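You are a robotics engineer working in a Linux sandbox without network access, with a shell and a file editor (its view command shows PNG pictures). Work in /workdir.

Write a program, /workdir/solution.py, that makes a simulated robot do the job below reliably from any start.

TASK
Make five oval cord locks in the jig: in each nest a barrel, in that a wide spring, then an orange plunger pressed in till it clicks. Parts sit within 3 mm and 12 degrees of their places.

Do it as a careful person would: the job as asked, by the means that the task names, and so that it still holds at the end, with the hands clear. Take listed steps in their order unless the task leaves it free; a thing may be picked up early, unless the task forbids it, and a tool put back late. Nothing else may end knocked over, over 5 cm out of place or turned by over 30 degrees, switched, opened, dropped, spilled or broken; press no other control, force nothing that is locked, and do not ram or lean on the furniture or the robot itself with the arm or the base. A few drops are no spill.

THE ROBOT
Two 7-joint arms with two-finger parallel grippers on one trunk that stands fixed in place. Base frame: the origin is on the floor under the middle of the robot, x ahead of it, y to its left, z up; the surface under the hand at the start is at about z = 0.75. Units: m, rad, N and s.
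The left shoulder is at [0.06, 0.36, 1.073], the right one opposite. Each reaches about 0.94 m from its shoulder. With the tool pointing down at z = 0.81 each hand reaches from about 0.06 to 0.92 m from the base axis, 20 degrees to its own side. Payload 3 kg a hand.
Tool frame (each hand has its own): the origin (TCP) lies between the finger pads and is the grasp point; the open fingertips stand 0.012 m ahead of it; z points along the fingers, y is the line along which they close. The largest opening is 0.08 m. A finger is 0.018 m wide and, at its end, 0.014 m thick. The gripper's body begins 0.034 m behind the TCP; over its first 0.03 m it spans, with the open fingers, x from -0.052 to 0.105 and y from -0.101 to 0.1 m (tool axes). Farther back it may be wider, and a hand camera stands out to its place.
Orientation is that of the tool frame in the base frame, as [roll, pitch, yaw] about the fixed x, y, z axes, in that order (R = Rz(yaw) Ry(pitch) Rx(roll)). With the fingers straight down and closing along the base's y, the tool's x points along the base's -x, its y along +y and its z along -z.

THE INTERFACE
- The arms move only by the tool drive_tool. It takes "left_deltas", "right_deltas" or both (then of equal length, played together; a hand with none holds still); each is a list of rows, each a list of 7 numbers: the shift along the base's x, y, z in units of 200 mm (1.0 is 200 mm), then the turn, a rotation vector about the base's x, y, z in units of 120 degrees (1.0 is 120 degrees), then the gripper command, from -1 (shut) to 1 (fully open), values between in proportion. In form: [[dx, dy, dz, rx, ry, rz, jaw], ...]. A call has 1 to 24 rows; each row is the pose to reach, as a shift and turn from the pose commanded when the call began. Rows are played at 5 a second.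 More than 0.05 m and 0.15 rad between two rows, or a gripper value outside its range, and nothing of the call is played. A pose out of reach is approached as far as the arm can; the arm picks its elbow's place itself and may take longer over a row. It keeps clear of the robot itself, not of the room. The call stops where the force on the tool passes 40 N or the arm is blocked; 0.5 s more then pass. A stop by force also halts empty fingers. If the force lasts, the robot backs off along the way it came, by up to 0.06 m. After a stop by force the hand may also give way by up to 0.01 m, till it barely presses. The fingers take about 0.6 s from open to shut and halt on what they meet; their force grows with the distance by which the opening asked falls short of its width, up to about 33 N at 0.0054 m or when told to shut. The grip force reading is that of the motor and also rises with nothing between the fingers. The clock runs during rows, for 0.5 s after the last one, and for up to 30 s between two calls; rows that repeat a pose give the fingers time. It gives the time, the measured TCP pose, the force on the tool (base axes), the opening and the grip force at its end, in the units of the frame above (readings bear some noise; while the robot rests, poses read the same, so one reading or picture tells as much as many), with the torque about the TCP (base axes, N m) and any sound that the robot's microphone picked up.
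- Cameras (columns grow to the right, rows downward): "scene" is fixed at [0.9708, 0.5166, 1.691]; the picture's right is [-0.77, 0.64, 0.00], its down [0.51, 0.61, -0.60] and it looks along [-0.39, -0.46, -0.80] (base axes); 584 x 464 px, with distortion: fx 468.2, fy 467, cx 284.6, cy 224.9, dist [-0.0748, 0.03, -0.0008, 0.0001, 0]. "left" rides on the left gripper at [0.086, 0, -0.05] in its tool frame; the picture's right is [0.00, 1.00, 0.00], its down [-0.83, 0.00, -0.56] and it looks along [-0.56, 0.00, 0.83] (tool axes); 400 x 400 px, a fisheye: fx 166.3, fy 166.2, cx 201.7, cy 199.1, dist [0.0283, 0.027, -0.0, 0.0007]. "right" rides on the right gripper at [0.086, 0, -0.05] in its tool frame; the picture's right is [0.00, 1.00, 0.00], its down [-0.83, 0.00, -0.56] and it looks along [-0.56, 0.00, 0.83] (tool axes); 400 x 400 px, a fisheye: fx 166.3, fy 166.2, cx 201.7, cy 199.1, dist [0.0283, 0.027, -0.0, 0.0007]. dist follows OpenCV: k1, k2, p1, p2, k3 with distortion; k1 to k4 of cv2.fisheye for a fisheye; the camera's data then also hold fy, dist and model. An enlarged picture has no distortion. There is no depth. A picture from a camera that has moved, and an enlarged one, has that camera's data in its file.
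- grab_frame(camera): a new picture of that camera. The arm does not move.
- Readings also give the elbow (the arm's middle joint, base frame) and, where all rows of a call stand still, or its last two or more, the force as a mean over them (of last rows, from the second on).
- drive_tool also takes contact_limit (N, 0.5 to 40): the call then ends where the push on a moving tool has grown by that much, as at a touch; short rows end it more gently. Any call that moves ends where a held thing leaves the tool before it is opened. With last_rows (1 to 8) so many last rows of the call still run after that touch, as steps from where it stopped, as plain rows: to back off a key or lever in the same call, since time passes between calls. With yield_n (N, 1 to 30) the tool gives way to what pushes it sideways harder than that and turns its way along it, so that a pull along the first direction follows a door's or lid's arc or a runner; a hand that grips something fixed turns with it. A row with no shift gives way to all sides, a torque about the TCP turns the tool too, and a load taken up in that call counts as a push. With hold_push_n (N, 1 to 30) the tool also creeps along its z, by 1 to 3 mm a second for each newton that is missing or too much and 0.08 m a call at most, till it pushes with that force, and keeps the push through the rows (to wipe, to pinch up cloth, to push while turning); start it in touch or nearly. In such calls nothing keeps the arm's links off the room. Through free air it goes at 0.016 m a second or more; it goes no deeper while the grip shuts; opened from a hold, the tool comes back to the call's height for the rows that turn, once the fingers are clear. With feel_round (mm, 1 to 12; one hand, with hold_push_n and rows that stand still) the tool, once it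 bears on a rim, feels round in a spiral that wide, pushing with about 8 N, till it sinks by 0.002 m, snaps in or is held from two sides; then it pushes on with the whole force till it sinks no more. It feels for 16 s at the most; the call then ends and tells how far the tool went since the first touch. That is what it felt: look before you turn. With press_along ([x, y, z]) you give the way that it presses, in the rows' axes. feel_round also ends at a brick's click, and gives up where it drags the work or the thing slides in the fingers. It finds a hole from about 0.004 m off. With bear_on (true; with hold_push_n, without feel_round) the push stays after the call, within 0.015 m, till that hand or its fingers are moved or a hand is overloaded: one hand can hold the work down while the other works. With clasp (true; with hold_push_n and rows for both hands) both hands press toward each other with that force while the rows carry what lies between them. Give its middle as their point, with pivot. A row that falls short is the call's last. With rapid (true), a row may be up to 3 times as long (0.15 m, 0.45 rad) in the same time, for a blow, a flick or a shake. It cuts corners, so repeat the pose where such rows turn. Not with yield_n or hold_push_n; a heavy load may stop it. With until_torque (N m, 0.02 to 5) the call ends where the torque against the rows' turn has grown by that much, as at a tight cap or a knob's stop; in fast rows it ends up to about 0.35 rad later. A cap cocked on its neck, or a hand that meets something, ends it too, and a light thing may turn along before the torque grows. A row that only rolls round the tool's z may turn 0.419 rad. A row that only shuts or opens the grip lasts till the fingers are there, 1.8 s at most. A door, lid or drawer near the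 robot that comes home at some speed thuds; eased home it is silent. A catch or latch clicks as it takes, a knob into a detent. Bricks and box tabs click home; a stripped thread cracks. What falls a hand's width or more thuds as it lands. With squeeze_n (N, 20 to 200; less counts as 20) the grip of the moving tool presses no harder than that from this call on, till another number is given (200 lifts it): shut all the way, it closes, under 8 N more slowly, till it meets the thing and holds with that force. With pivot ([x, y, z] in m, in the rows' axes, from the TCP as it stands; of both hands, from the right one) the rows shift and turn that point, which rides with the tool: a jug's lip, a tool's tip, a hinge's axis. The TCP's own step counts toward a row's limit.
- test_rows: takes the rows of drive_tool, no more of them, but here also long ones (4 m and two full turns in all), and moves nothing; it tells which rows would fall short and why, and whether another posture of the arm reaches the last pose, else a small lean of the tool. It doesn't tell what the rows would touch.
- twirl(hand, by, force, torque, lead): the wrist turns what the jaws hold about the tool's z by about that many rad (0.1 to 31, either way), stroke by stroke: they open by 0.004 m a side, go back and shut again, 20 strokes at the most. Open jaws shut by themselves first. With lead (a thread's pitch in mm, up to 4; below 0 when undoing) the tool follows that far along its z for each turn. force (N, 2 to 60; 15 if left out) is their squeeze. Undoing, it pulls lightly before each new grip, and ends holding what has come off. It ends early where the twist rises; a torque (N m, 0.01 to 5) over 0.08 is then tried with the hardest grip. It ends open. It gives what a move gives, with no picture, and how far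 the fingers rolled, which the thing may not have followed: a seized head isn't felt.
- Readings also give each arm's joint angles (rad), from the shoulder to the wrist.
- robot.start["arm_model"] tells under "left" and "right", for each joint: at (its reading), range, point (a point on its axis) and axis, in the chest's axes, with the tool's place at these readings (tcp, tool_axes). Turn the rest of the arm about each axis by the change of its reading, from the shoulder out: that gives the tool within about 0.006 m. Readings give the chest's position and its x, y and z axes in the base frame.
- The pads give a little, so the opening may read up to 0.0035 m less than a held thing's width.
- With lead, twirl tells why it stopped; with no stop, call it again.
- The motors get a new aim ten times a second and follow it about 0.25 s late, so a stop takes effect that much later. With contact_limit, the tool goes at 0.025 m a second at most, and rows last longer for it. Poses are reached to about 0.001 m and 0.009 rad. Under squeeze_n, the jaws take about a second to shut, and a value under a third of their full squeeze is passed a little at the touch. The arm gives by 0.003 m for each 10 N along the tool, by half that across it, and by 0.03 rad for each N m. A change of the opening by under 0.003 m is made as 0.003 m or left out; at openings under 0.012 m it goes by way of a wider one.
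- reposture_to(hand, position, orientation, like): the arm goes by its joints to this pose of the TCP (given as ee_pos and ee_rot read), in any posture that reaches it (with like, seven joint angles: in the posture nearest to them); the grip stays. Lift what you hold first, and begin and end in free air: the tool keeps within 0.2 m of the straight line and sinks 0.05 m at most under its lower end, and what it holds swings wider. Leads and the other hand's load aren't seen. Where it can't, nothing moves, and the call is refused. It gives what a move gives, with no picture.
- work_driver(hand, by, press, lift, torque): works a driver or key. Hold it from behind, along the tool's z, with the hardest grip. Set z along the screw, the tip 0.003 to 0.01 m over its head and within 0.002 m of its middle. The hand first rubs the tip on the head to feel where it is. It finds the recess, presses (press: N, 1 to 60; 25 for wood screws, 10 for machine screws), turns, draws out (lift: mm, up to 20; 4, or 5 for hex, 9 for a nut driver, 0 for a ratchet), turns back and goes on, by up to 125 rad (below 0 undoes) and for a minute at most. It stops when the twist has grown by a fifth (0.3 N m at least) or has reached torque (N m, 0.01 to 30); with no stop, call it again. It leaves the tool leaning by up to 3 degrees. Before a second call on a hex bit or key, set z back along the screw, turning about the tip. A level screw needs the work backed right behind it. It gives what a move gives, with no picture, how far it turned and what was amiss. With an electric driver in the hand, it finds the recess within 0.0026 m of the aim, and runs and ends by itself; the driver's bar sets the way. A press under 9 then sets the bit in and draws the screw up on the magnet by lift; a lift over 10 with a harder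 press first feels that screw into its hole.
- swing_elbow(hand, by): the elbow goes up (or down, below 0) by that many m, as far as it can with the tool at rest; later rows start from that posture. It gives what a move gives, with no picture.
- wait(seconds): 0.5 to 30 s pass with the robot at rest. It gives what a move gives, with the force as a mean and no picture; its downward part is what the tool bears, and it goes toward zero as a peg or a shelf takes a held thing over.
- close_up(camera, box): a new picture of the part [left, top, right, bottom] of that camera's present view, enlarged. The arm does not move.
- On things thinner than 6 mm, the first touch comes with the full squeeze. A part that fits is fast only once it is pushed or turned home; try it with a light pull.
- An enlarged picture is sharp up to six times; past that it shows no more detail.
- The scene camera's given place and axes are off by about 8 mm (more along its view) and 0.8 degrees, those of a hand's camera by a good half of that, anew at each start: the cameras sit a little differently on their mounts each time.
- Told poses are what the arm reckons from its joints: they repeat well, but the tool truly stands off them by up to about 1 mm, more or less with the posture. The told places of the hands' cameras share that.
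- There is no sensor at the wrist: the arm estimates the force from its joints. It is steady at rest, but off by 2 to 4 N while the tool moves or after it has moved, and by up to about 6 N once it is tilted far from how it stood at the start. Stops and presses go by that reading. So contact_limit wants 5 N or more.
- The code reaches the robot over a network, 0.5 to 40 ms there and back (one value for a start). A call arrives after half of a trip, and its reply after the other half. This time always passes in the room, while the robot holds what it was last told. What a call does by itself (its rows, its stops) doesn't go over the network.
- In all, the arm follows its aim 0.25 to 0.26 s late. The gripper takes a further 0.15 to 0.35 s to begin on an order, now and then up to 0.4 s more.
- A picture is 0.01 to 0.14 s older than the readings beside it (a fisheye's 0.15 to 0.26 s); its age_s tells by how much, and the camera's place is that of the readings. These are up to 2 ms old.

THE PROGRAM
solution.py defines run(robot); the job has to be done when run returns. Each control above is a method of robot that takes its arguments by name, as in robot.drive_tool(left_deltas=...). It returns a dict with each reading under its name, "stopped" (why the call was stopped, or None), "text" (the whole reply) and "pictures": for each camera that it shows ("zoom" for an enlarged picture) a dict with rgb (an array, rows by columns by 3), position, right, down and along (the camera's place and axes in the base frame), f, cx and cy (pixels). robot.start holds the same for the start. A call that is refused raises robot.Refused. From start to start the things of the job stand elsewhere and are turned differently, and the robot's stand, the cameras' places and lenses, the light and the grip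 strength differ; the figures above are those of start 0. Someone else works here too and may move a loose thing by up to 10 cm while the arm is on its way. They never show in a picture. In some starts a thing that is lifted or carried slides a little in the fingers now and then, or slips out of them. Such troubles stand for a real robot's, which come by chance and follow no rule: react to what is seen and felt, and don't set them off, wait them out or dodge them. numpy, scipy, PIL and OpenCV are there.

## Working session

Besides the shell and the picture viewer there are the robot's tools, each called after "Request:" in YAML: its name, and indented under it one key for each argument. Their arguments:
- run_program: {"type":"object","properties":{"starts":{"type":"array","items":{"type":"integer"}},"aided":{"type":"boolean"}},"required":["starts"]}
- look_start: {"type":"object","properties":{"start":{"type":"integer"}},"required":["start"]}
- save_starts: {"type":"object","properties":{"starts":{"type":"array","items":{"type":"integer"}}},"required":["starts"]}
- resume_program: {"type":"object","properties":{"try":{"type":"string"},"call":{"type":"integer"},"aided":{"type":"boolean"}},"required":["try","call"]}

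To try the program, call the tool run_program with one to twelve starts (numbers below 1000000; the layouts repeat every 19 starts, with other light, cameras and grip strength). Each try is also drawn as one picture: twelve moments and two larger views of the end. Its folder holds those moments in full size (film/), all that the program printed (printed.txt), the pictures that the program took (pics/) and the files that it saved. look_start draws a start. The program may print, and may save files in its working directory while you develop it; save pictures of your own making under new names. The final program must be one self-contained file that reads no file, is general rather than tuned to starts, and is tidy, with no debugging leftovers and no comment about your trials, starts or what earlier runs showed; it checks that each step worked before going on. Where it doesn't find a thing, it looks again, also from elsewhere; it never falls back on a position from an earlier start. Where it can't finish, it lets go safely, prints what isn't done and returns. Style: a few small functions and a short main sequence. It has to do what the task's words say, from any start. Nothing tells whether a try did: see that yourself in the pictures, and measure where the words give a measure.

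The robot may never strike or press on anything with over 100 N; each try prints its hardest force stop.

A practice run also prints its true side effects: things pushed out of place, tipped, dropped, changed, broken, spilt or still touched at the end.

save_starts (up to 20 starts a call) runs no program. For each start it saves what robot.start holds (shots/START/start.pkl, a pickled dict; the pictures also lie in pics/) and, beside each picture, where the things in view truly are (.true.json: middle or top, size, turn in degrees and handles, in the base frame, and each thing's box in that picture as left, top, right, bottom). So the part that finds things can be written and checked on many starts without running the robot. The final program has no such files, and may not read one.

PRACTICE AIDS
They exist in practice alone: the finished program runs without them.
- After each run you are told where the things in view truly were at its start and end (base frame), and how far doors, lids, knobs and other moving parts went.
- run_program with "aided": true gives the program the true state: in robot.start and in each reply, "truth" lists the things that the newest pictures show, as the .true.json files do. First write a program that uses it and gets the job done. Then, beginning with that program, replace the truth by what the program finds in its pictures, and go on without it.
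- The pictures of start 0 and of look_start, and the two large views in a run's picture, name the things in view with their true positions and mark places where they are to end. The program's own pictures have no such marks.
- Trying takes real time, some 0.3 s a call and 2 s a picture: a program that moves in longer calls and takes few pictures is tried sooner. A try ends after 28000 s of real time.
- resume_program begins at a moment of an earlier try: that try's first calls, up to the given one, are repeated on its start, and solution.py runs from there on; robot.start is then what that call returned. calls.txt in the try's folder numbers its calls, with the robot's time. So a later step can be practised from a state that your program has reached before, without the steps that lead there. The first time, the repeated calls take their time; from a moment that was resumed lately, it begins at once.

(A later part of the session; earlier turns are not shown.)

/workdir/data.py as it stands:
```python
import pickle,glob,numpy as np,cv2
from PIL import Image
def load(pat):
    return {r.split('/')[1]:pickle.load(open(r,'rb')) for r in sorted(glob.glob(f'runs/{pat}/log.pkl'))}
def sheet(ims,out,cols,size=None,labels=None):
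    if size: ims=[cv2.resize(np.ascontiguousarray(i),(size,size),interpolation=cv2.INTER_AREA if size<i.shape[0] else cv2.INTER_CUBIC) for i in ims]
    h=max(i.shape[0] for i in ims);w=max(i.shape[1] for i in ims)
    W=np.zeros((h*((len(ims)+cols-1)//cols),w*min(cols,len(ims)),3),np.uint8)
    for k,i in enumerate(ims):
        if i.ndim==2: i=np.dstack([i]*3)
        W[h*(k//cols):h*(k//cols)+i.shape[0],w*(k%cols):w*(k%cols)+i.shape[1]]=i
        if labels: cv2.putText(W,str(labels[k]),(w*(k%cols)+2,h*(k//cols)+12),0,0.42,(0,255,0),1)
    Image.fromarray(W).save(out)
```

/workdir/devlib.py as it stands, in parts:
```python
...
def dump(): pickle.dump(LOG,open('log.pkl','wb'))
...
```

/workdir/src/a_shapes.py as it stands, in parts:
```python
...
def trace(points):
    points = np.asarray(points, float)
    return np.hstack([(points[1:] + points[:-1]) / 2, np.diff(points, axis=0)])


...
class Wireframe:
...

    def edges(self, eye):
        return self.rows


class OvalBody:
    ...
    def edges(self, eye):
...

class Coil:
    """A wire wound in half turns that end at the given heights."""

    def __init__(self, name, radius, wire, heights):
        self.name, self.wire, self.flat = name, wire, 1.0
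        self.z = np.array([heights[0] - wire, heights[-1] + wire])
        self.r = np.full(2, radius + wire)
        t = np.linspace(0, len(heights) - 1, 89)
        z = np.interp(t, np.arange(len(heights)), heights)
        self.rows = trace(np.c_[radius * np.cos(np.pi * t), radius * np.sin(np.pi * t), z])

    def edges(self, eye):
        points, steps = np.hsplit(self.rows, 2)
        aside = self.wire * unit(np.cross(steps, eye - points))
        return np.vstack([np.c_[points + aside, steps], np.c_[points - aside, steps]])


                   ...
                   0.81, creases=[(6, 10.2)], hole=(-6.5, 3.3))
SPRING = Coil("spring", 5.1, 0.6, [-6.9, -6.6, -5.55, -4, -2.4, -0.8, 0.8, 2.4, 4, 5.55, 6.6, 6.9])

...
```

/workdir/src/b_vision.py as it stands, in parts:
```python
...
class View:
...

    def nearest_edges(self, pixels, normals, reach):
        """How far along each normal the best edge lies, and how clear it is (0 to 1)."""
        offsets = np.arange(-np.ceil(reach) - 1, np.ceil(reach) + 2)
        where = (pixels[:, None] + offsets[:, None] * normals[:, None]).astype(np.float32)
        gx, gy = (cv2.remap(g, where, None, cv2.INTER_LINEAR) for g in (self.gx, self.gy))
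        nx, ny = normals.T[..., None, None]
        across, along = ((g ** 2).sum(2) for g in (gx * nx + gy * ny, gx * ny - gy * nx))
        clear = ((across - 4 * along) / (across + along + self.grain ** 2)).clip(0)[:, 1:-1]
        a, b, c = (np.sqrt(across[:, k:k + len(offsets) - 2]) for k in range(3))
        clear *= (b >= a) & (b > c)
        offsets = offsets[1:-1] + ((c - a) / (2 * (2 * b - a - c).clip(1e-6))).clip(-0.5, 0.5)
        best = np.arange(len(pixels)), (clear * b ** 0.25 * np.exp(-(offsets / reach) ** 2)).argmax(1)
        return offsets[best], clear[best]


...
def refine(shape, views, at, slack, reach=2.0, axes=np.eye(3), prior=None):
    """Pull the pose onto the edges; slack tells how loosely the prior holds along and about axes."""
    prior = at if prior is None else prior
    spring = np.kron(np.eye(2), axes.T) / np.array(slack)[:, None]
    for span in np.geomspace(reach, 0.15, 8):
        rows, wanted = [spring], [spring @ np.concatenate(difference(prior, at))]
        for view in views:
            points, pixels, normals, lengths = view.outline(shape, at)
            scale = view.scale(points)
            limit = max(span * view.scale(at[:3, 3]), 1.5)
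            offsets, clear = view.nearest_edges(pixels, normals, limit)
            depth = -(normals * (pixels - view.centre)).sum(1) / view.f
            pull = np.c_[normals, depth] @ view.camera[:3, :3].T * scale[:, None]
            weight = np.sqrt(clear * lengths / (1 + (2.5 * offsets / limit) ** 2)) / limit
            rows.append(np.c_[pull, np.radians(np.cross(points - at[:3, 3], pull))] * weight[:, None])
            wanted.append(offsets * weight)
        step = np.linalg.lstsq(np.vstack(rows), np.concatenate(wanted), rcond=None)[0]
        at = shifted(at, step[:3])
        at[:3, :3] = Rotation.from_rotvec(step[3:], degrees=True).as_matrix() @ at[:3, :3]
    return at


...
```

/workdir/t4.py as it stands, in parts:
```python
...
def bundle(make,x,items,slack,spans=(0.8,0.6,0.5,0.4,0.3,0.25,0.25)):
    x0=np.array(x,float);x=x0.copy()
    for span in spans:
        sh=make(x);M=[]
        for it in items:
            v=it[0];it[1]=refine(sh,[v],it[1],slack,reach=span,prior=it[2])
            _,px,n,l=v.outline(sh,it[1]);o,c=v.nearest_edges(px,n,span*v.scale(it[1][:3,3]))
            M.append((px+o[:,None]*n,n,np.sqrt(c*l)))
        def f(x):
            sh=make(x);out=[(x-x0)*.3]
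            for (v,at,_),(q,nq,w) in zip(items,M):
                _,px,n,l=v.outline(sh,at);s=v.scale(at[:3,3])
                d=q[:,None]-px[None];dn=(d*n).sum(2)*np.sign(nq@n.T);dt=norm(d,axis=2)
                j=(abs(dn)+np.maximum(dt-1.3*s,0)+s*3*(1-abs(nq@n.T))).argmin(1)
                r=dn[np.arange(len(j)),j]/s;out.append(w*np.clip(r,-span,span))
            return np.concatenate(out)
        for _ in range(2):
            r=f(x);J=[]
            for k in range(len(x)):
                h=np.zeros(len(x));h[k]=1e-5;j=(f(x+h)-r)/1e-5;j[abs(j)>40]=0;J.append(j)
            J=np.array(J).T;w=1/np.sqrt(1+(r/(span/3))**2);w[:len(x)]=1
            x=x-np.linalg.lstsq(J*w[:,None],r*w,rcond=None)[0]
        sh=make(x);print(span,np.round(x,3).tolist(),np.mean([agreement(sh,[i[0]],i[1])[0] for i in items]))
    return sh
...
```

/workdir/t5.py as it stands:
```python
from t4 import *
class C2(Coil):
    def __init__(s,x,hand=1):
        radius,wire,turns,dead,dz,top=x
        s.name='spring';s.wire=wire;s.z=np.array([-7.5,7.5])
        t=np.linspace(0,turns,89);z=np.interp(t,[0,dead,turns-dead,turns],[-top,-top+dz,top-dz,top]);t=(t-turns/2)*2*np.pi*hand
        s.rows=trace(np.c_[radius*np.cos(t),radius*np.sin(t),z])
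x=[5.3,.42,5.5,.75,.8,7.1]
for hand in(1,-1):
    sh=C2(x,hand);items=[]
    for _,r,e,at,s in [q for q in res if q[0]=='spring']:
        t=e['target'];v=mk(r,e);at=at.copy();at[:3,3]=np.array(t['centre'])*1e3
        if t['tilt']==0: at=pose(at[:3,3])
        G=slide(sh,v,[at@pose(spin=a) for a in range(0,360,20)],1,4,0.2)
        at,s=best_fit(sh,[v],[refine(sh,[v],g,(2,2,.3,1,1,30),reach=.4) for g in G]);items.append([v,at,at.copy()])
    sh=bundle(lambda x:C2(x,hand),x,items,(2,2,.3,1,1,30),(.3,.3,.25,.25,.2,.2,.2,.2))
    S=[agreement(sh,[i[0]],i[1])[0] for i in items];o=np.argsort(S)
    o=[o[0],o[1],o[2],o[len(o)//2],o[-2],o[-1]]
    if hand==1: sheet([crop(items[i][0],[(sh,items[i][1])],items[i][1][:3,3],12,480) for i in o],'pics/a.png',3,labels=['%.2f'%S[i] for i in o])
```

View /workdir/pics/a.png

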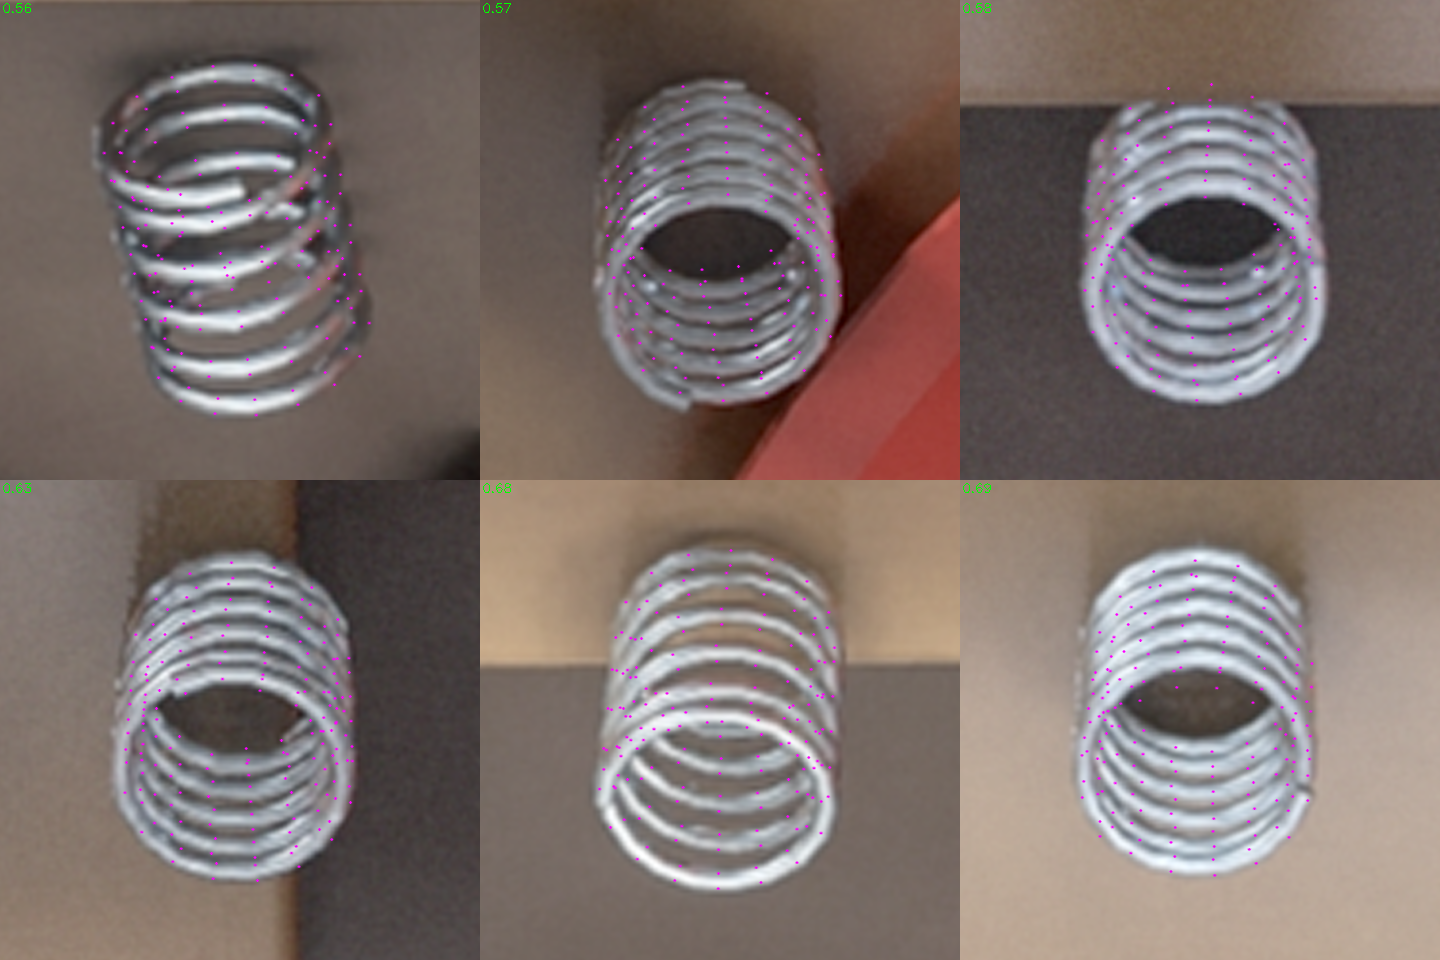

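```bash
cd /workdir && python - <<'EOF'
s=open('src/a_shapes.py').read()
s=s.replace("np.c_[points - aside, steps]","np.c_[points - aside, -steps]")
open('src/a_shapes.py','w').write(s)
s=open('src/b_vision.py').read()
s=s.replace("def nearest_edges(self, pixels, normals, reach):","def nearest_edges(self, shape, pixels, normals, reach):")
s=s.replace("view.nearest_edges(pixels","view.nearest_edges(shape, pixels")
s=s.replace("""        clear *= (b >= a) & (b > c)
""","""        clear *= (b >= a) & (b > c)
        if isinstance(shape, Coil):  # steel is brighter in blue than what lies behind it
            clear *= (gx * nx + gy * ny)[:, 1:-1, 2] < 0
""")
open('src/b_vision.py','w').write(s)
s=open('t4.py').read().replace("v.nearest_edges(px","v.nearest_edges(sh,px").replace("dn=(d*n).sum(2)*np.sign(nq@n.T)","dn=(d*n).sum(2)").replace("(1-abs(nq@n.T))","(1-(nq@n.T))")
open('t4.py','w').write(s)
s=open('t5.py').read().replace("range(0,360,20)],1,4,0.2)","range(0,360,45)],2,8,0.5)").replace("reach=.4","reach=.7")
open('t5.py','w').write(s)
EOF
python t5.py
```

```text
0.3 [5.355, 0.385, 5.501, 0.741, 0.736, 7.102] 0.5390463688985331
0.3 [5.404, 0.352, 5.497, 0.727, 0.762, 7.182] 0.5659173231636462
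0.25 [5.433, 0.335, 5.492, 0.718, 0.824, 7.259] 0.5773593936160862
0.25 [5.452, 0.326, 5.487, 0.714, 0.872, 7.307] 0.5781817590731022
0.2 [5.461, 0.322, 5.485, 0.702, 0.856, 7.317] 0.5793745325133254
0.2 [5.467, 0.32, 5.483, 0.696, 0.852, 7.323] 0.5784486329732821
0.2 [5.472, 0.319, 5.482, 0.693, 0.852, 7.326] 0.5818962872833889
0.2 [5.474, 0.318, 5.482, 0.692, 0.855, 7.325] 0.582169802888623
0.3 [5.354, 0.382, 5.496, 0.705, 0.624, 7.081] 0.5382946894938819
0.3 [5.398, 0.35, 5.483, 0.658, 0.521, 7.111] 0.5585692873504233
0.25 [5.423, 0.336, 5.475, 0.637, 0.534, 7.168] 0.5681288219613166
0.25 [5.44, 0.328, 5.47, 0.626, 0.576, 7.22] 0.5772544961575463
0.2 [5.45, 0.324, 5.467, 0.629, 0.642, 7.266] 0.5749921290334422
0.2 [5.456, 0.32, 5.466, 0.628, 0.673, 7.288] 0.5745711414237493
0.2 [5.462, 0.318, 5.464, 0.628, 0.707, 7.308] 0.5745193829121713
0.2 [5.465, 0.317, 5.462, 0.627, 0.729, 7.321] 0.5741549803243392
```

View /workdir/pics/a.png

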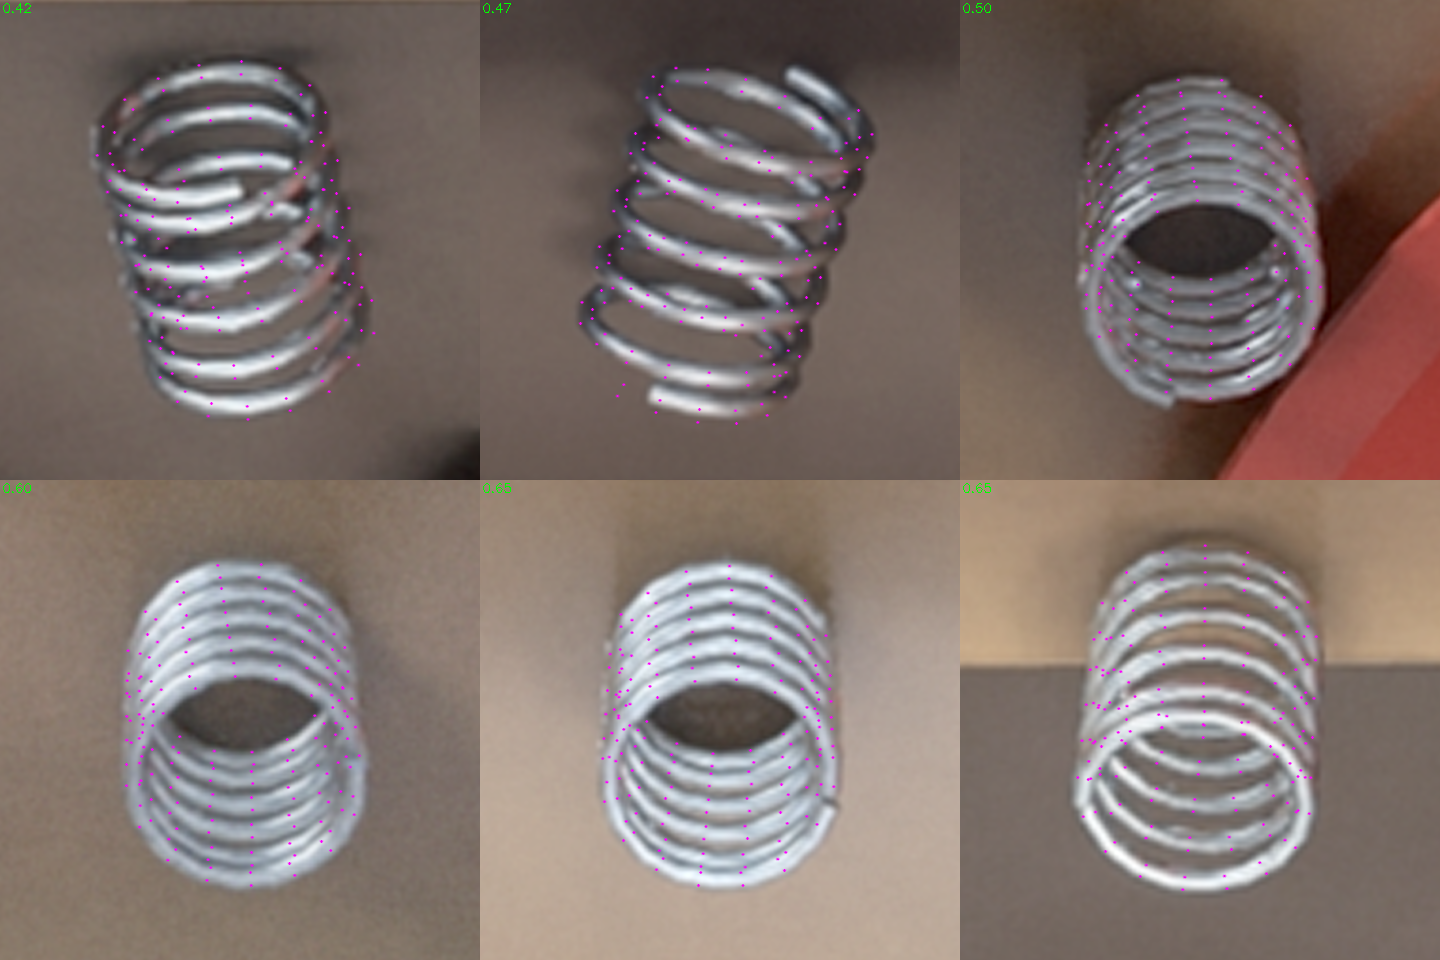

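```bash
cd /workdir && python - <<'EOF'
s=open('src/a_shapes.py').read()
a=s.index('class Coil');b=s.index('    def edges(self, eye):\n        points, steps')
s=s[:a]+'''class Coil:
    """A wire that has risen to the given heights after the given turns."""

    def __init__(self, name, radius, wire, turns, heights):
        self.name, self.wire, self.flat = name, wire, 1.0
        self.z, self.r = np.array([heights[0] - wire, heights[-1] + wire]), np.full(2, radius + wire)
        t = np.linspace(0, turns[-1], 89)
        self.rows = trace(np.c_[radius * np.cos(2 * np.pi * t), radius * np.sin(2 * np.pi * t),
                                np.interp(t, turns, heights)])

'''+s[b:]
a=s.index('SPRING = ');b=s.index('\nNESTS')
s=s[:a]+'SPRING = Coil("spring", 5.48, 0.35, turns=[0, 0.7, 4.8, 5.5], heights=[-7.25, -6.45, 6.45, 7.25])\n'+s[b:]
open('src/a_shapes.py','w').write(s)
EOF
cat > t6.py <<'EOF'
from t0 import *
D=load('007*')
L=D['007_start'+sys.argv[1]]
print([e['tag'] for e in L][:30]); print(L[-1]['J']); 
for t in L[-1]['things']: print(t)
sheet([e['pic']['rgb'] for e in L if e['tag'].startswith(('survey','overview'))],'pics/a.png',4)
EOF
python t6.py 24
```

```text
['overview', 'jig', 'jig', 'jig', 'jig', 'jig', 'finger', 'finger', 'survey', 'survey', 'survey', 'survey', 'survey', 'survey', 'oval plunger', 'oval plunger', 'oval plunger', 'oval barrel', 'oval plunger', 'oval plunger', 'oval barrel', 'wide spring', 'oval barrel', 'hover', 'held', 'held', 'held', 'held', 'jig', 'jig']
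[ 0.69 -0.07  0.78]
{'name': 'oval barrel', 'centre': [0.475, -0.112, 0.76], 'size': [0.026, 0.021, 0.029], 'yaw': -86.0, 'tilt': 92, 'foot_top_z': [0.747, 0.774]}
{'name': 'wide spring', 'centre': [0.491, 0.089, 0.756], 'size': [0.012, 0.011, 0.015], 'yaw': -105.0, 'tilt': 90, 'foot_top_z': [0.748, 0.763]}
{'name': 'oval barrel', 'centre': [0.774, 0.129, 0.76], 'size': [0.026, 0.021, 0.029], 'yaw': -93.0, 'tilt': 92, 'foot_top_z': [0.747, 0.774]}
{'name': 'wide spring', 'centre': [0.561, -0.095, 0.766], 'size': [0.012, 0.011, 0.015], 'yaw': 20.0, 'tilt': 0, 'foot_top_z': [0.759, 0.774]}
{'name': 'oval barrel', 'centre': [0.642, 0.112, 0.775], 'size': [0.026, 0.021, 0.029], 'yaw': -100.0, 'tilt': 0, 'foot_top_z': [0.761, 0.79]}
{'name': 'wide spring', 'centre': [0.521, 0.216, 0.766], 'size': [0.012, 0.011, 0.015], 'yaw': 109.0, 'tilt': 0, 'foot_top_z': [0.759, 0.774]}
{'name': 'oval barrel', 'centre': [0.528, -0.193, 0.773], 'size': [0.026, 0.021, 0.029], 'yaw': 32.0, 'tilt': 0, 'foot_top_z': [0.759, 0.788]}
{'name': 'wide spring', 'centre': [0.537, 0.176, 0.766], 'size': [0.012, 0.011, 0.015], 'yaw': 49.0, 'tilt': 0, 'foot_top_z': [0.759, 0.774]}
{'name': 'oval barrel', 'centre': [0.605, -0.033, 0.773], 'size': [0.026, 0.021, 0.029], 'yaw': -80.0, 'tilt': 0, 'foot_top_z': [0.759, 0.788]}
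{'name': 'wide spring', 'centre': [0.727, 0.094, 0.766], 'size': [0.012, 0.011, 0.015], 'yaw': -94.0, 'tilt': 0, 'foot_top_z': [0.759, 0.774]}
{'name': 'oval plunger', 'centre': [0.53, -0.15, 0.766], 'size': [0.02, 0.016, 0.028], 'yaw': 40.0, 'tilt': 85, 'foot_top_z': [0.756, 0.777]}
{'name': 'oval plunger', 'centre': [0.636, -0.349, 0.766], 'size': [0.02, 0.016, 0.028], 'yaw': -116.0, 'tilt': 85, 'foot_top_z': [0.756, 0.777]}
{'name': 'oval plunger', 'centre': [0.493, -0.345, 0.757], 'size': [0.02, 0.016, 0.028], 'yaw': 8.0, 'tilt': 85, 'foot_top_z': [0.747, 0.768]}
{'name': 'oval plunger', 'centre': [0.571, -0.205, 0.766], 'size': [0.02, 0.016, 0.028], 'yaw': 45.0, 'tilt': 85, 'foot_top_z': [0.756, 0.777]}
{'name': 'oval plunger', 'centre': [0.586, -0.157, 0.766], 'size': [0.02, 0.016, 0.028], 'yaw': 4.0, 'tilt': 85, 'foot_top_z': [0.756, 0.777]}
{'name': 'cord lock plunger', 'centre': [0.778, 0.182, 0.754], 'size': [0.009, 0.009, 0.012], 'yaw': 30.0, 'tilt': 86, 'foot_top_z': [0.747, 0.76]}
{'name': 'nest jig', 'centre': [0.685, -0.07, 0.77], 'size': [0.25, 0.06, 0.022], 'yaw': -90.0, 'tilt': 0, 'foot_top_z': [0.759, 0.781]}
{'name': 'cord lock board', 'centre': [0.625, -0.07, 0.759], 'size': [0.64, 0.23, 0.018], 'yaw': -90.0, 'tilt': 0, 'foot_top_z': [0.75, 0.767]}
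{'name': 'cord lock leaflet', 'centre': [0.784, -0.544, 0.883], 'size': [0.42, 0.193, 0.265], 'yaw': -166.0, 'tilt': 0, 'foot_top_z': [0.75, 1.015]}
{'name': 'frosted stock box', 'centre': [0.916, -0.178, 0.82], 'size': [0.374, 0.349, 0.14], 'yaw': -93.0, 'tilt': 0, 'foot_top_z': [0.75, 0.89]}
{'name': 'cord lock plunger', 'centre': [0.784, 0.092, 0.754], 'size': [0.009, 0.009, 0.012], 'yaw': -132.0, 'tilt': 86, 'foot_top_z': [0.747, 0.76]}
{'name': 'cord lock barrel', 'centre': [0.736, 0.302, 0.758], 'size': [0.015, 0.016, 0.017], 'yaw': -149.0, 'tilt': 88, 'foot_top_z': [0.748, 0.767]}
{'name': 'cord lock barrel', 'centre': [0.783, 0.231, 0.758], 'size': [0.015, 0.016, 0.017], 'yaw': 144.0, 'tilt': 88, 'foot_top_z': [0.747, 0.769]}
```

View /workdir/pics/a.png

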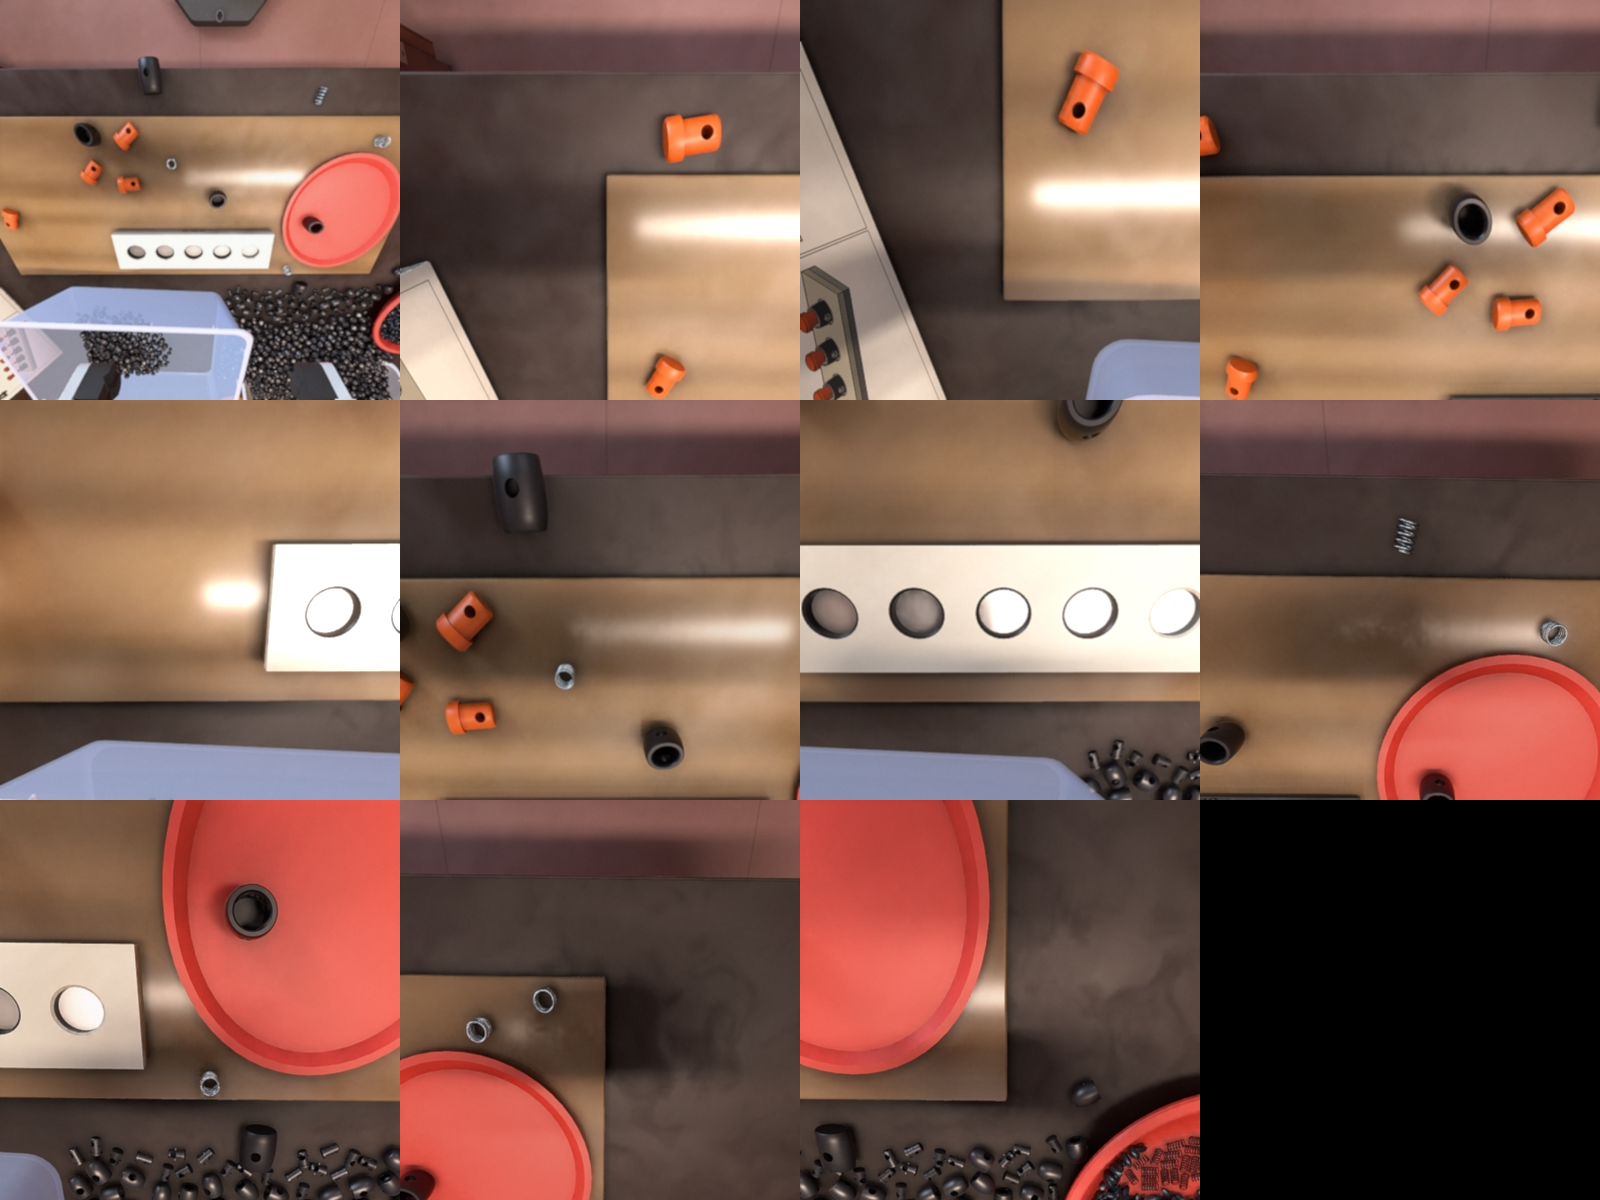

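```bash
cd /workdir && cat > t7.py <<'EOF'
import json,glob,numpy as np,cv2,pickle
im=np.full((700,1500,3),255,np.uint8)
P=lambda p:(int(750-p[1]*1500),int(300-p[0]*1500))
ALL={}
for s in range(19):
    T={}
    for f in glob.glob(f'shots/{s}/**/*.true.json',recursive=True):
        j=json.load(open(f)); j=j if isinstance(j,list) else j.get('things',j)
        for t in j: T[t['name'],tuple(t['centre'])]=t
    T=list(T.values());ALL[s]=T
    J=np.array([t for t in T if t['name']=='nest jig'][0]['centre'])
    print(s,J[:2],[(t['name'].split()[-1],np.round((t['centre']-J)[:2]*1e3).tolist(),t['yaw']) for t in T if max(t['size'])>.04 and t['name']!='nest jig'], sum(t['name'].startswith(('oval','wide')) for t in T))
    for t in T:
        c=t['centre']-J
        if max(t['size'])>.04:
            a=np.radians(t['yaw']);R=np.array([[np.cos(a),-np.sin(a)],[np.sin(a),np.cos(a)]])
            cv2.polylines(im,[np.array([P(c[:2]+R@(np.array(k)*t['size'][:2])/2) for k in((1,1),(1,-1),(-1,-1),(-1,1))])],True,(150,150,150))
        else:
            col={'oval barrel':(0,0,0),'wide spring':(255,0,0),'oval plunger':(0,128,255)}.get(t['name'],(0,180,0))
            cv2.circle(im,P(c),5,col,-1 if t['tilt']<10 else 1);cv2.putText(im,str(s),(P(c)[0]+6,P(c)[1]+3),0,.3,col)
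cv2.imwrite('pics/a.png',im);pickle.dump(ALL,open('layouts.pkl','wb'))
EOF
python t7.py
```

```text
Traceback (most recent call last):
  File "/workdir/t7.py", line 11, in <module>
    J=np.array([t for t in T if t['name']=='nest jig'][0]['centre'])
               ~~~~~~~~~~~~~~~~~~~~~~~~~~~~~~~~~~~~~~~^^^
IndexError: list index out of range
```

View /workdir/pics/a.png

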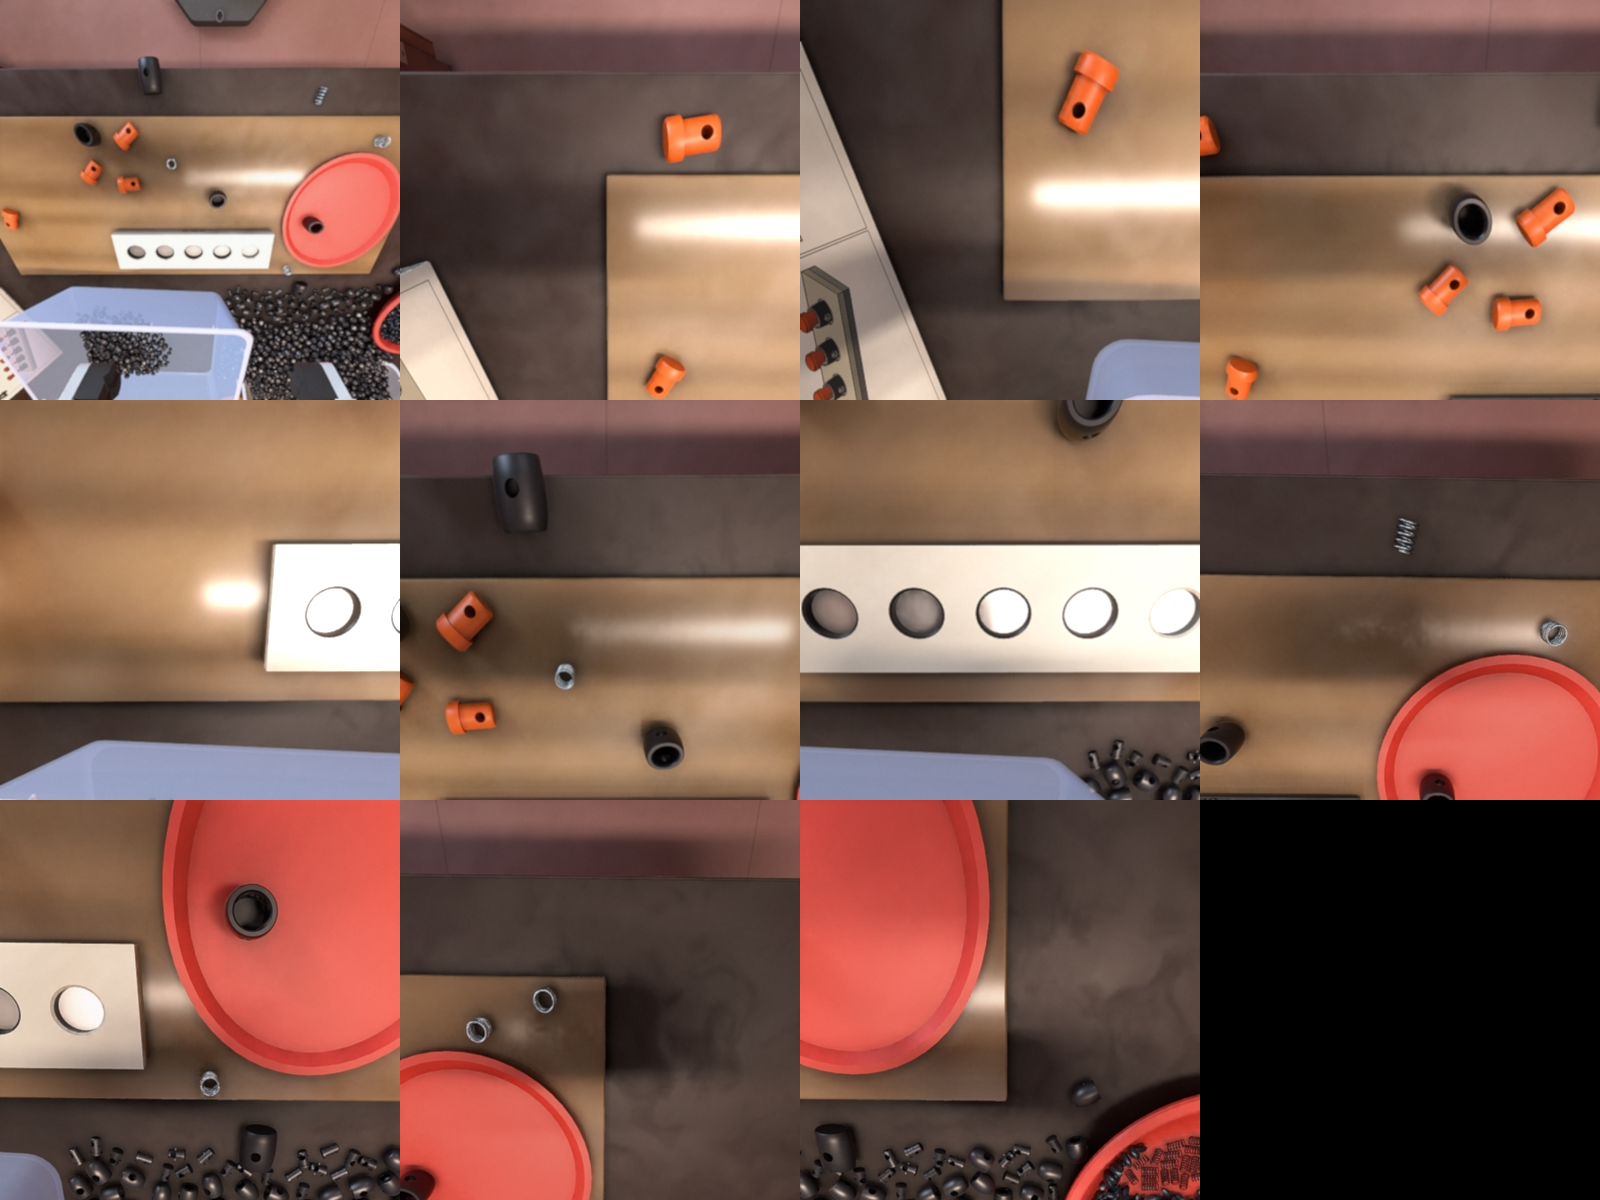

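```bash
cd /workdir && cat summ.py | head -20; ls -R shots/0 | head; head -c 400 shots/0/pics/*scene.true.json
```

```text
import json,pickle,glob
for s in range(19):
    d={}
    for c in ['scene','left','right']:
        for t in json.load(open(f'shots/{s}/pics/000_{c}.true.json'))['things']:
            d[(t['name'],tuple(t.get('centre',t.get('top',[]))))]=t
    print('== start',s)
    for k in sorted(d):
        t=d[k]; print('  ',{a:b for a,b in t.items() if a!='box'}.values().__repr__()[12:])
shots/0:
pics
start.pkl

shots/0/pics:
000_left.json
000_left.png
000_left.true.json
000_right.json
000_right.png
{"time_s": 0.0, "things": [{"name": "oval barrel", "centre": [0.656, 0.218, 0.775], "size": [0.026, 0.021, 0.029], "yaw": 25.0, "tilt": 0, "foot_top_z": [0.761, 0.79], "box": [298, 317, 309, 333]}, {"name": "wide spring", "centre": [0.724, 0.228, 0.766], "size": [0.012, 0.011, 0.015], "yaw": -26.0, "tilt": 0, "foot_top_z": [0.759, 0.774], "box": [279, 346, 285, 353]}, {"name": "oval barrel", "cent
```

```bash
cd /workdir && sed -i "s/J=np.array(\[t for t in T if t\['name'\]=='nest jig'\]\[0\]\['centre'\])/J=np.array([t for t in T if t['name']=='cord lock board'][0]['centre'])+[.06,0,0]/; s/ and t\['name'\]!='nest jig'//" t7.py && python t7.py
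```

```text
Traceback (most recent call last):
  File "/workdir/t7.py", line 11, in <module>
    J=np.array([t for t in T if t['name']=='cord lock board'][0]['centre'])+[.06,0,0]
               ~~~~~~~~~~~~~~~~~~~~~~~~~~~~~~~~~~~~~~~~~~~~~~^^^
IndexError: list index out of range
```

View /workdir/pics/a.png

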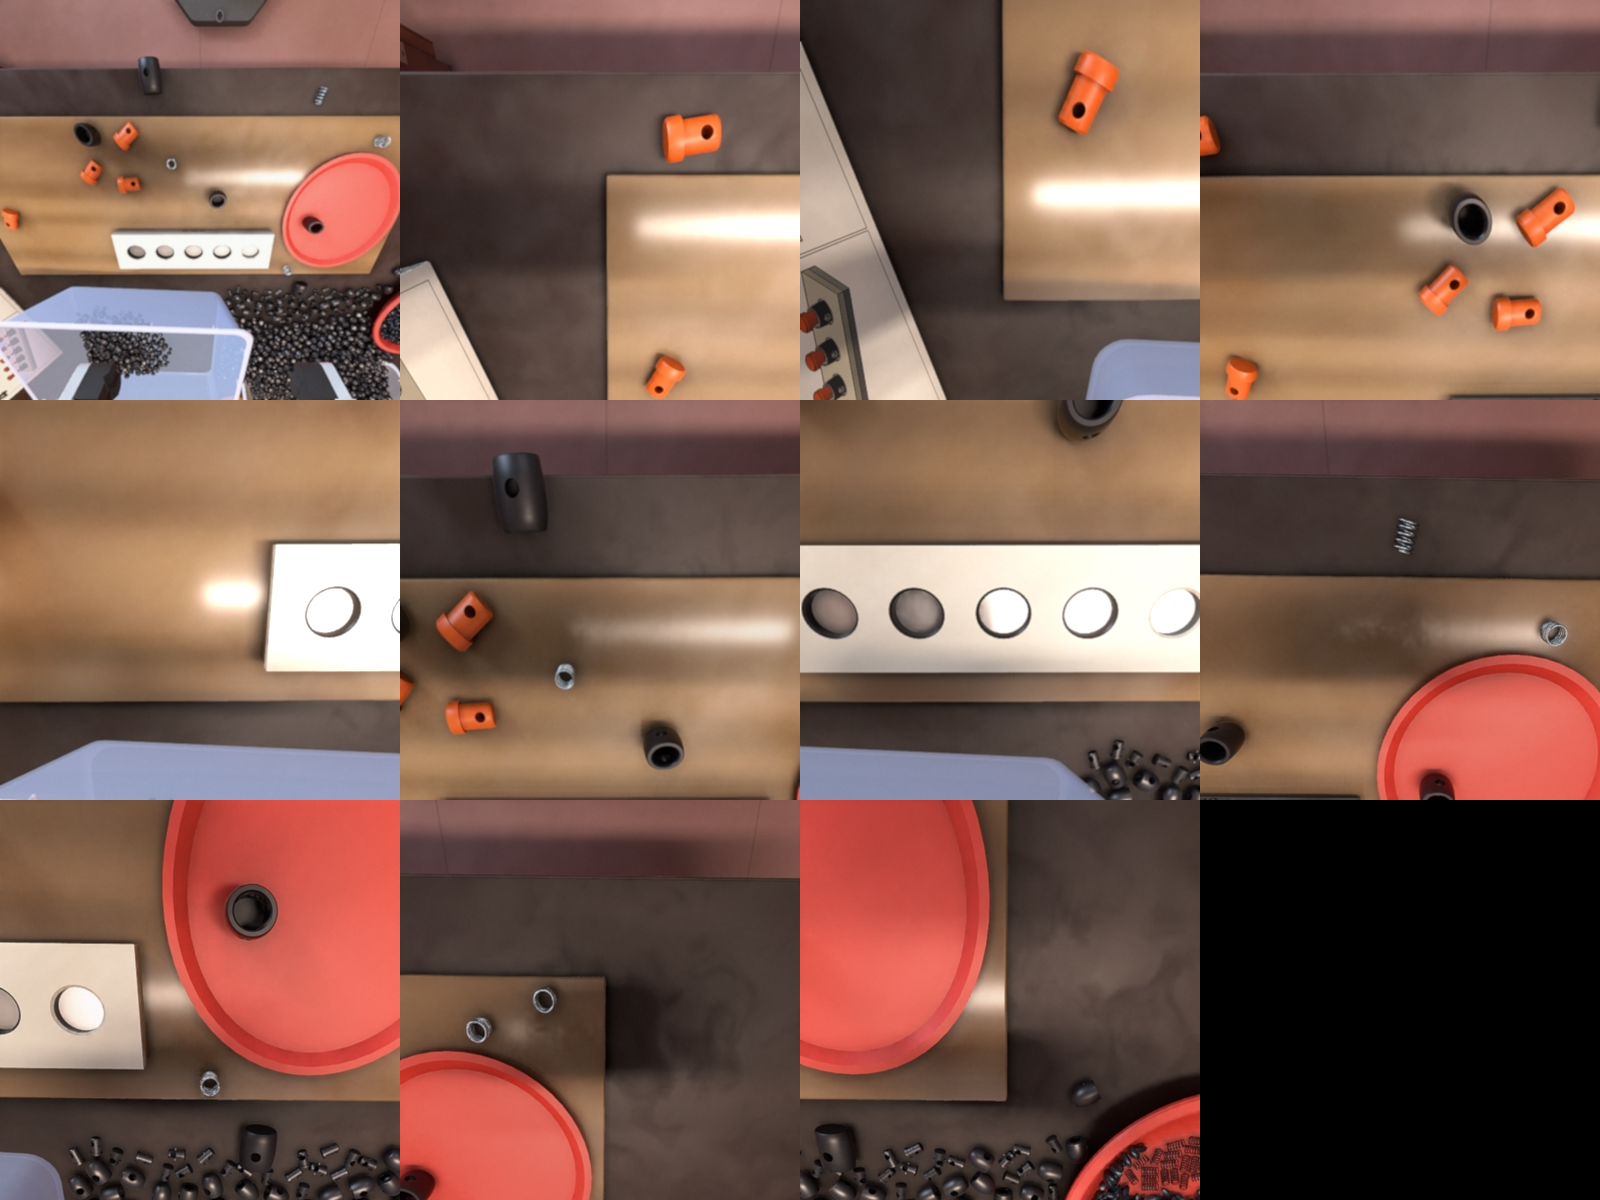

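```bash
cd /workdir && python summ.py | sed -n 1,12p | cut -c1-150; python -c "
import glob;print(glob.glob('shots/0/**/*.true.json',recursive=True))"
```

```text
== start 0
   ['cord lock barrel', [0.736, 0.402, 0.758], [0.015, 0.016, 0.017], -149.0, 88, [0.748, 0.767]])
   ['oval barrel', [0.48, -0.122, 0.76], [0.026, 0.021, 0.029], 81.0, 92, [0.747, 0.774]])
   ['oval barrel', [0.533, 0.02, 0.773], [0.026, 0.021, 0.029], -158.0, 0, [0.759, 0.788]])
   ['oval barrel', [0.58, 0.22, 0.775], [0.026, 0.021, 0.029], -50.0, 0, [0.761, 0.79]])
   ['oval barrel', [0.599, 0.282, 0.775], [0.026, 0.021, 0.029], -89.0, 0, [0.761, 0.79]])
   ['oval barrel', [0.656, 0.218, 0.775], [0.026, 0.021, 0.029], 25.0, 0, [0.761, 0.79]])
   ['oval plunger', [0.498, -0.262, 0.759], [0.02, 0.016, 0.028], -16.0, 84, [0.744, 0.773]])
   ['oval plunger', [0.544, -0.259, 0.766], [0.02, 0.016, 0.028], 39.0, 85, [0.756, 0.777]])
   ['oval plunger', [0.592, -0.216, 0.766], [0.02, 0.016, 0.028], -11.0, 85, [0.756, 0.777]])
   ['oval plunger', [0.653, -0.237, 0.766], [0.02, 0.016, 0.028], -164.0, 85, [0.756, 0.777]])
   ['oval plunger', [0.692, -0.193, 0.766], [0.02, 0.016, 0.028], 57.0, 85, [0.756, 0.777]])
['shots/0/pics/000_scene.true.json', 'shots/0/pics/000_right.true.json', 'shots/0/pics/000_left.true.json']
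```

```bash
cd /workdir && python - <<'EOF'
s=open('t7.py').read()
a=s.index('    J=np');b=s.index('    print(s')
s=s[:a]+'''    J=[np.array(t['centre'])+o for n,o in(('nest jig',[0,0,0]),('cord lock board',[.06,0,0]),('cord lock leaflet',[-.099,.474,0]),('cord lock barrel',[-.051,-.372,0])) for t in T if t['name']==n]
    if not J: print(s,'?');continue
    J=J[0]
'''+s[b:]
open('t7.py','w').write(s)
EOF
python t7.py
```

```text
0 [0.685 0.03 ] [] 15
1 [ 0.677 -0.02 ] [('leaflet', [99.0, -474.0], -166.0)] 15
2 [ 0.785 -0.07 ] [] 15
3 [ 0.735 -0.07 ] [] 15
4 [ 0.685 -0.02 ] [('board', [-60.0, 0.0], -90.0)] 15
5 [ 0.685 -0.07 ] [('leaflet', [99.0, -474.0], -166.0)] 15
6 [ 0.735 -0.02 ] [] 15
7 [ 0.685 -0.02 ] [] 14
8 [ 0.682 -0.191] [] 13
9 [ 0.685 -0.02 ] [('jig', [0.0, 0.0], -90.0)] 15
10 [ 0.685 -0.07 ] [] 15
11 [ 0.735 -0.12 ] [] 13
12 [ 0.785 -0.07 ] [('board', [-60.0, 0.0], -90.0)] 15
13 [ 0.785 -0.02 ] [('leaflet', [87.0, -472.0], -166.0), ('board', [-60.0, 0.0], -90.0), ('jig', [0.0, 0.0], -90.0)] 12
14 [0.735 0.03 ] [('board', [-60.0, 0.0], -90.0)] 15
15 [ 0.785 -0.07 ] [('board', [-60.0, 0.0], -90.0)] 13
16 [0.616 0.084] [('leaflet', [99.0, -474.0], -165.0)] 15
17 [0.735 0.03 ] [('board', [-60.0, 0.0], -90.0)] 15
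18 [ 0.685 -0.02 ] [] 15
```

```bash
cd /workdir && cat > t8.py <<'EOF'
from t0 import *
D=load('007*')
for r,L in D.items():
    T={}
    for e in L:
        for t in (e.get('truth') or e.get('things') or []):
            if not t['name'].startswith(('oval','wide')): T[t['name'],tuple(np.round(t.get('centre',t.get('top')),2))]=t
    J=np.array([t for t in T.values() if t['name']=='nest jig'][0]['centre'])
    print(r,J*1e3,[(t['name'][-8:],np.round((t.get('centre',t.get('top'))-J)[:2]*1e3).astype(int).tolist(),t['yaw'])+((t['size'],t['foot_top_z']) if r.endswith('19') and max(t['size'])>.04 else ()) for k,t in sorted(T.items())])
sheet([L[0]['pic']['rgb'] for L in D.values()],'pics/b.png',3,500)
EOF
python t8.py
```

```text
007_start19 [685.  30. 770.] [('k barrel', [51, 372], -149.0), ('k barrel', [98, 301], 144.0), ('ck board', [-60, 0], -90.0, [0.64, 0.23, 0.018], [0.75, 0.767]), (' leaflet', [82, -471], -166.0, [0.42, 0.193, 0.265], [0.75, 1.015]), (' plunger', [99, 162], -132.0), (' plunger', [100, 234], 94.0), ('tock box', [231, -108], -93.0, [0.374, 0.349, 0.14], [0.75, 0.89]), ('nest jig', [0, 0], -90.0, [0.25, 0.06, 0.022], [0.759, 0.781])]
007_start23 [685. -20. 770.] [('k barrel', [51, 372], -149.0), ('k barrel', [98, 301], 144.0), ('ck board', [-60, 0], -90.0), (' leaflet', [80, -470], -165.0), (' plunger', [98, 140], 10.0), (' plunger', [99, 162], -132.0), (' plunger', [93, 252], 30.0), (' plunger', [107, 194], -69.0), ('tock box', [231, -108], -93.0), ('nest jig', [0, 0], -90.0)]
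007_start24 [685. -70. 770.] [('k barrel', [51, 372], -149.0), ('k barrel', [98, 301], 144.0), ('k barrel', [127, 195], 134.0), ('ck board', [-60, 0], -90.0), (' leaflet', [99, -474], -166.0), (' plunger', [99, 162], -132.0), (' plunger', [93, 252], 30.0), ('tock box', [231, -108], -93.0), ('nest jig', [0, 0], -90.0)]
007_start27 [ 635. -120.  770.] [('k barrel', [51, 372], -149.0), ('k barrel', [98, 301], 144.0), ('k barrel', [121, 167], 106.0), ('ck board', [-60, 0], -90.0), (' leaflet', [80, -470], -165.0), (' plunger', [99, 162], -132.0), (' plunger', [93, 253], 30.0), ('tock box', [231, -108], -93.0), ('nest jig', [0, 0], -90.0)]
007_start29 [685. -70. 770.] [('k barrel', [51, 372], -149.0), ('k barrel', [98, 301], 144.0), ('ck board', [-60, 0], -90.0), (' leaflet', [75, -475], -166.0), (' plunger', [98, 140], 10.0), (' plunger', [99, 162], -132.0), (' plunger', [99, 270], 64.0), ('tock box', [231, -108], -93.0), ('nest jig', [0, 0], -90.0)]
007_start32 [785. -20. 770.] [('k barrel', [51, 372], -149.0), ('k barrel', [98, 301], 144.0), ('k barrel', [91, 371], 106.0), ('k barrel', [108, 352], -18.0), ('k barrel', [110, 81], 119.0), ('k barrel', [117, 107], -33.0), ('k barrel', [123, 65], 121.0), ('k barrel', [121, 167], 106.0), ('k barrel', [127, 195], 134.0), ('k barrel', [121, 282], -149.0), ('k barrel', [130, 218], -27.0), ('ck board', [-60, 0], -90.0), (' leaflet', [87, -473], -167.0), (' plunger', [100, 66], -74.0), (' plunger', [92, 82], -98.0), (' plunger', [100, 95], -100.0), (' plunger', [100, 234], 94.0), (' plunger', [93, 252], 30.0), (' plunger', [99, 270], 64.0), (' plunger', [105, 141], 138.0), (' plunger', [105, 167], -175.0), (' plunger', [109, 178], 66.0), (' plunger', [107, 194], -69.0), ('tock box', [231, -108], -93.0), ('nest jig', [0, 0], -90.0)]
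```

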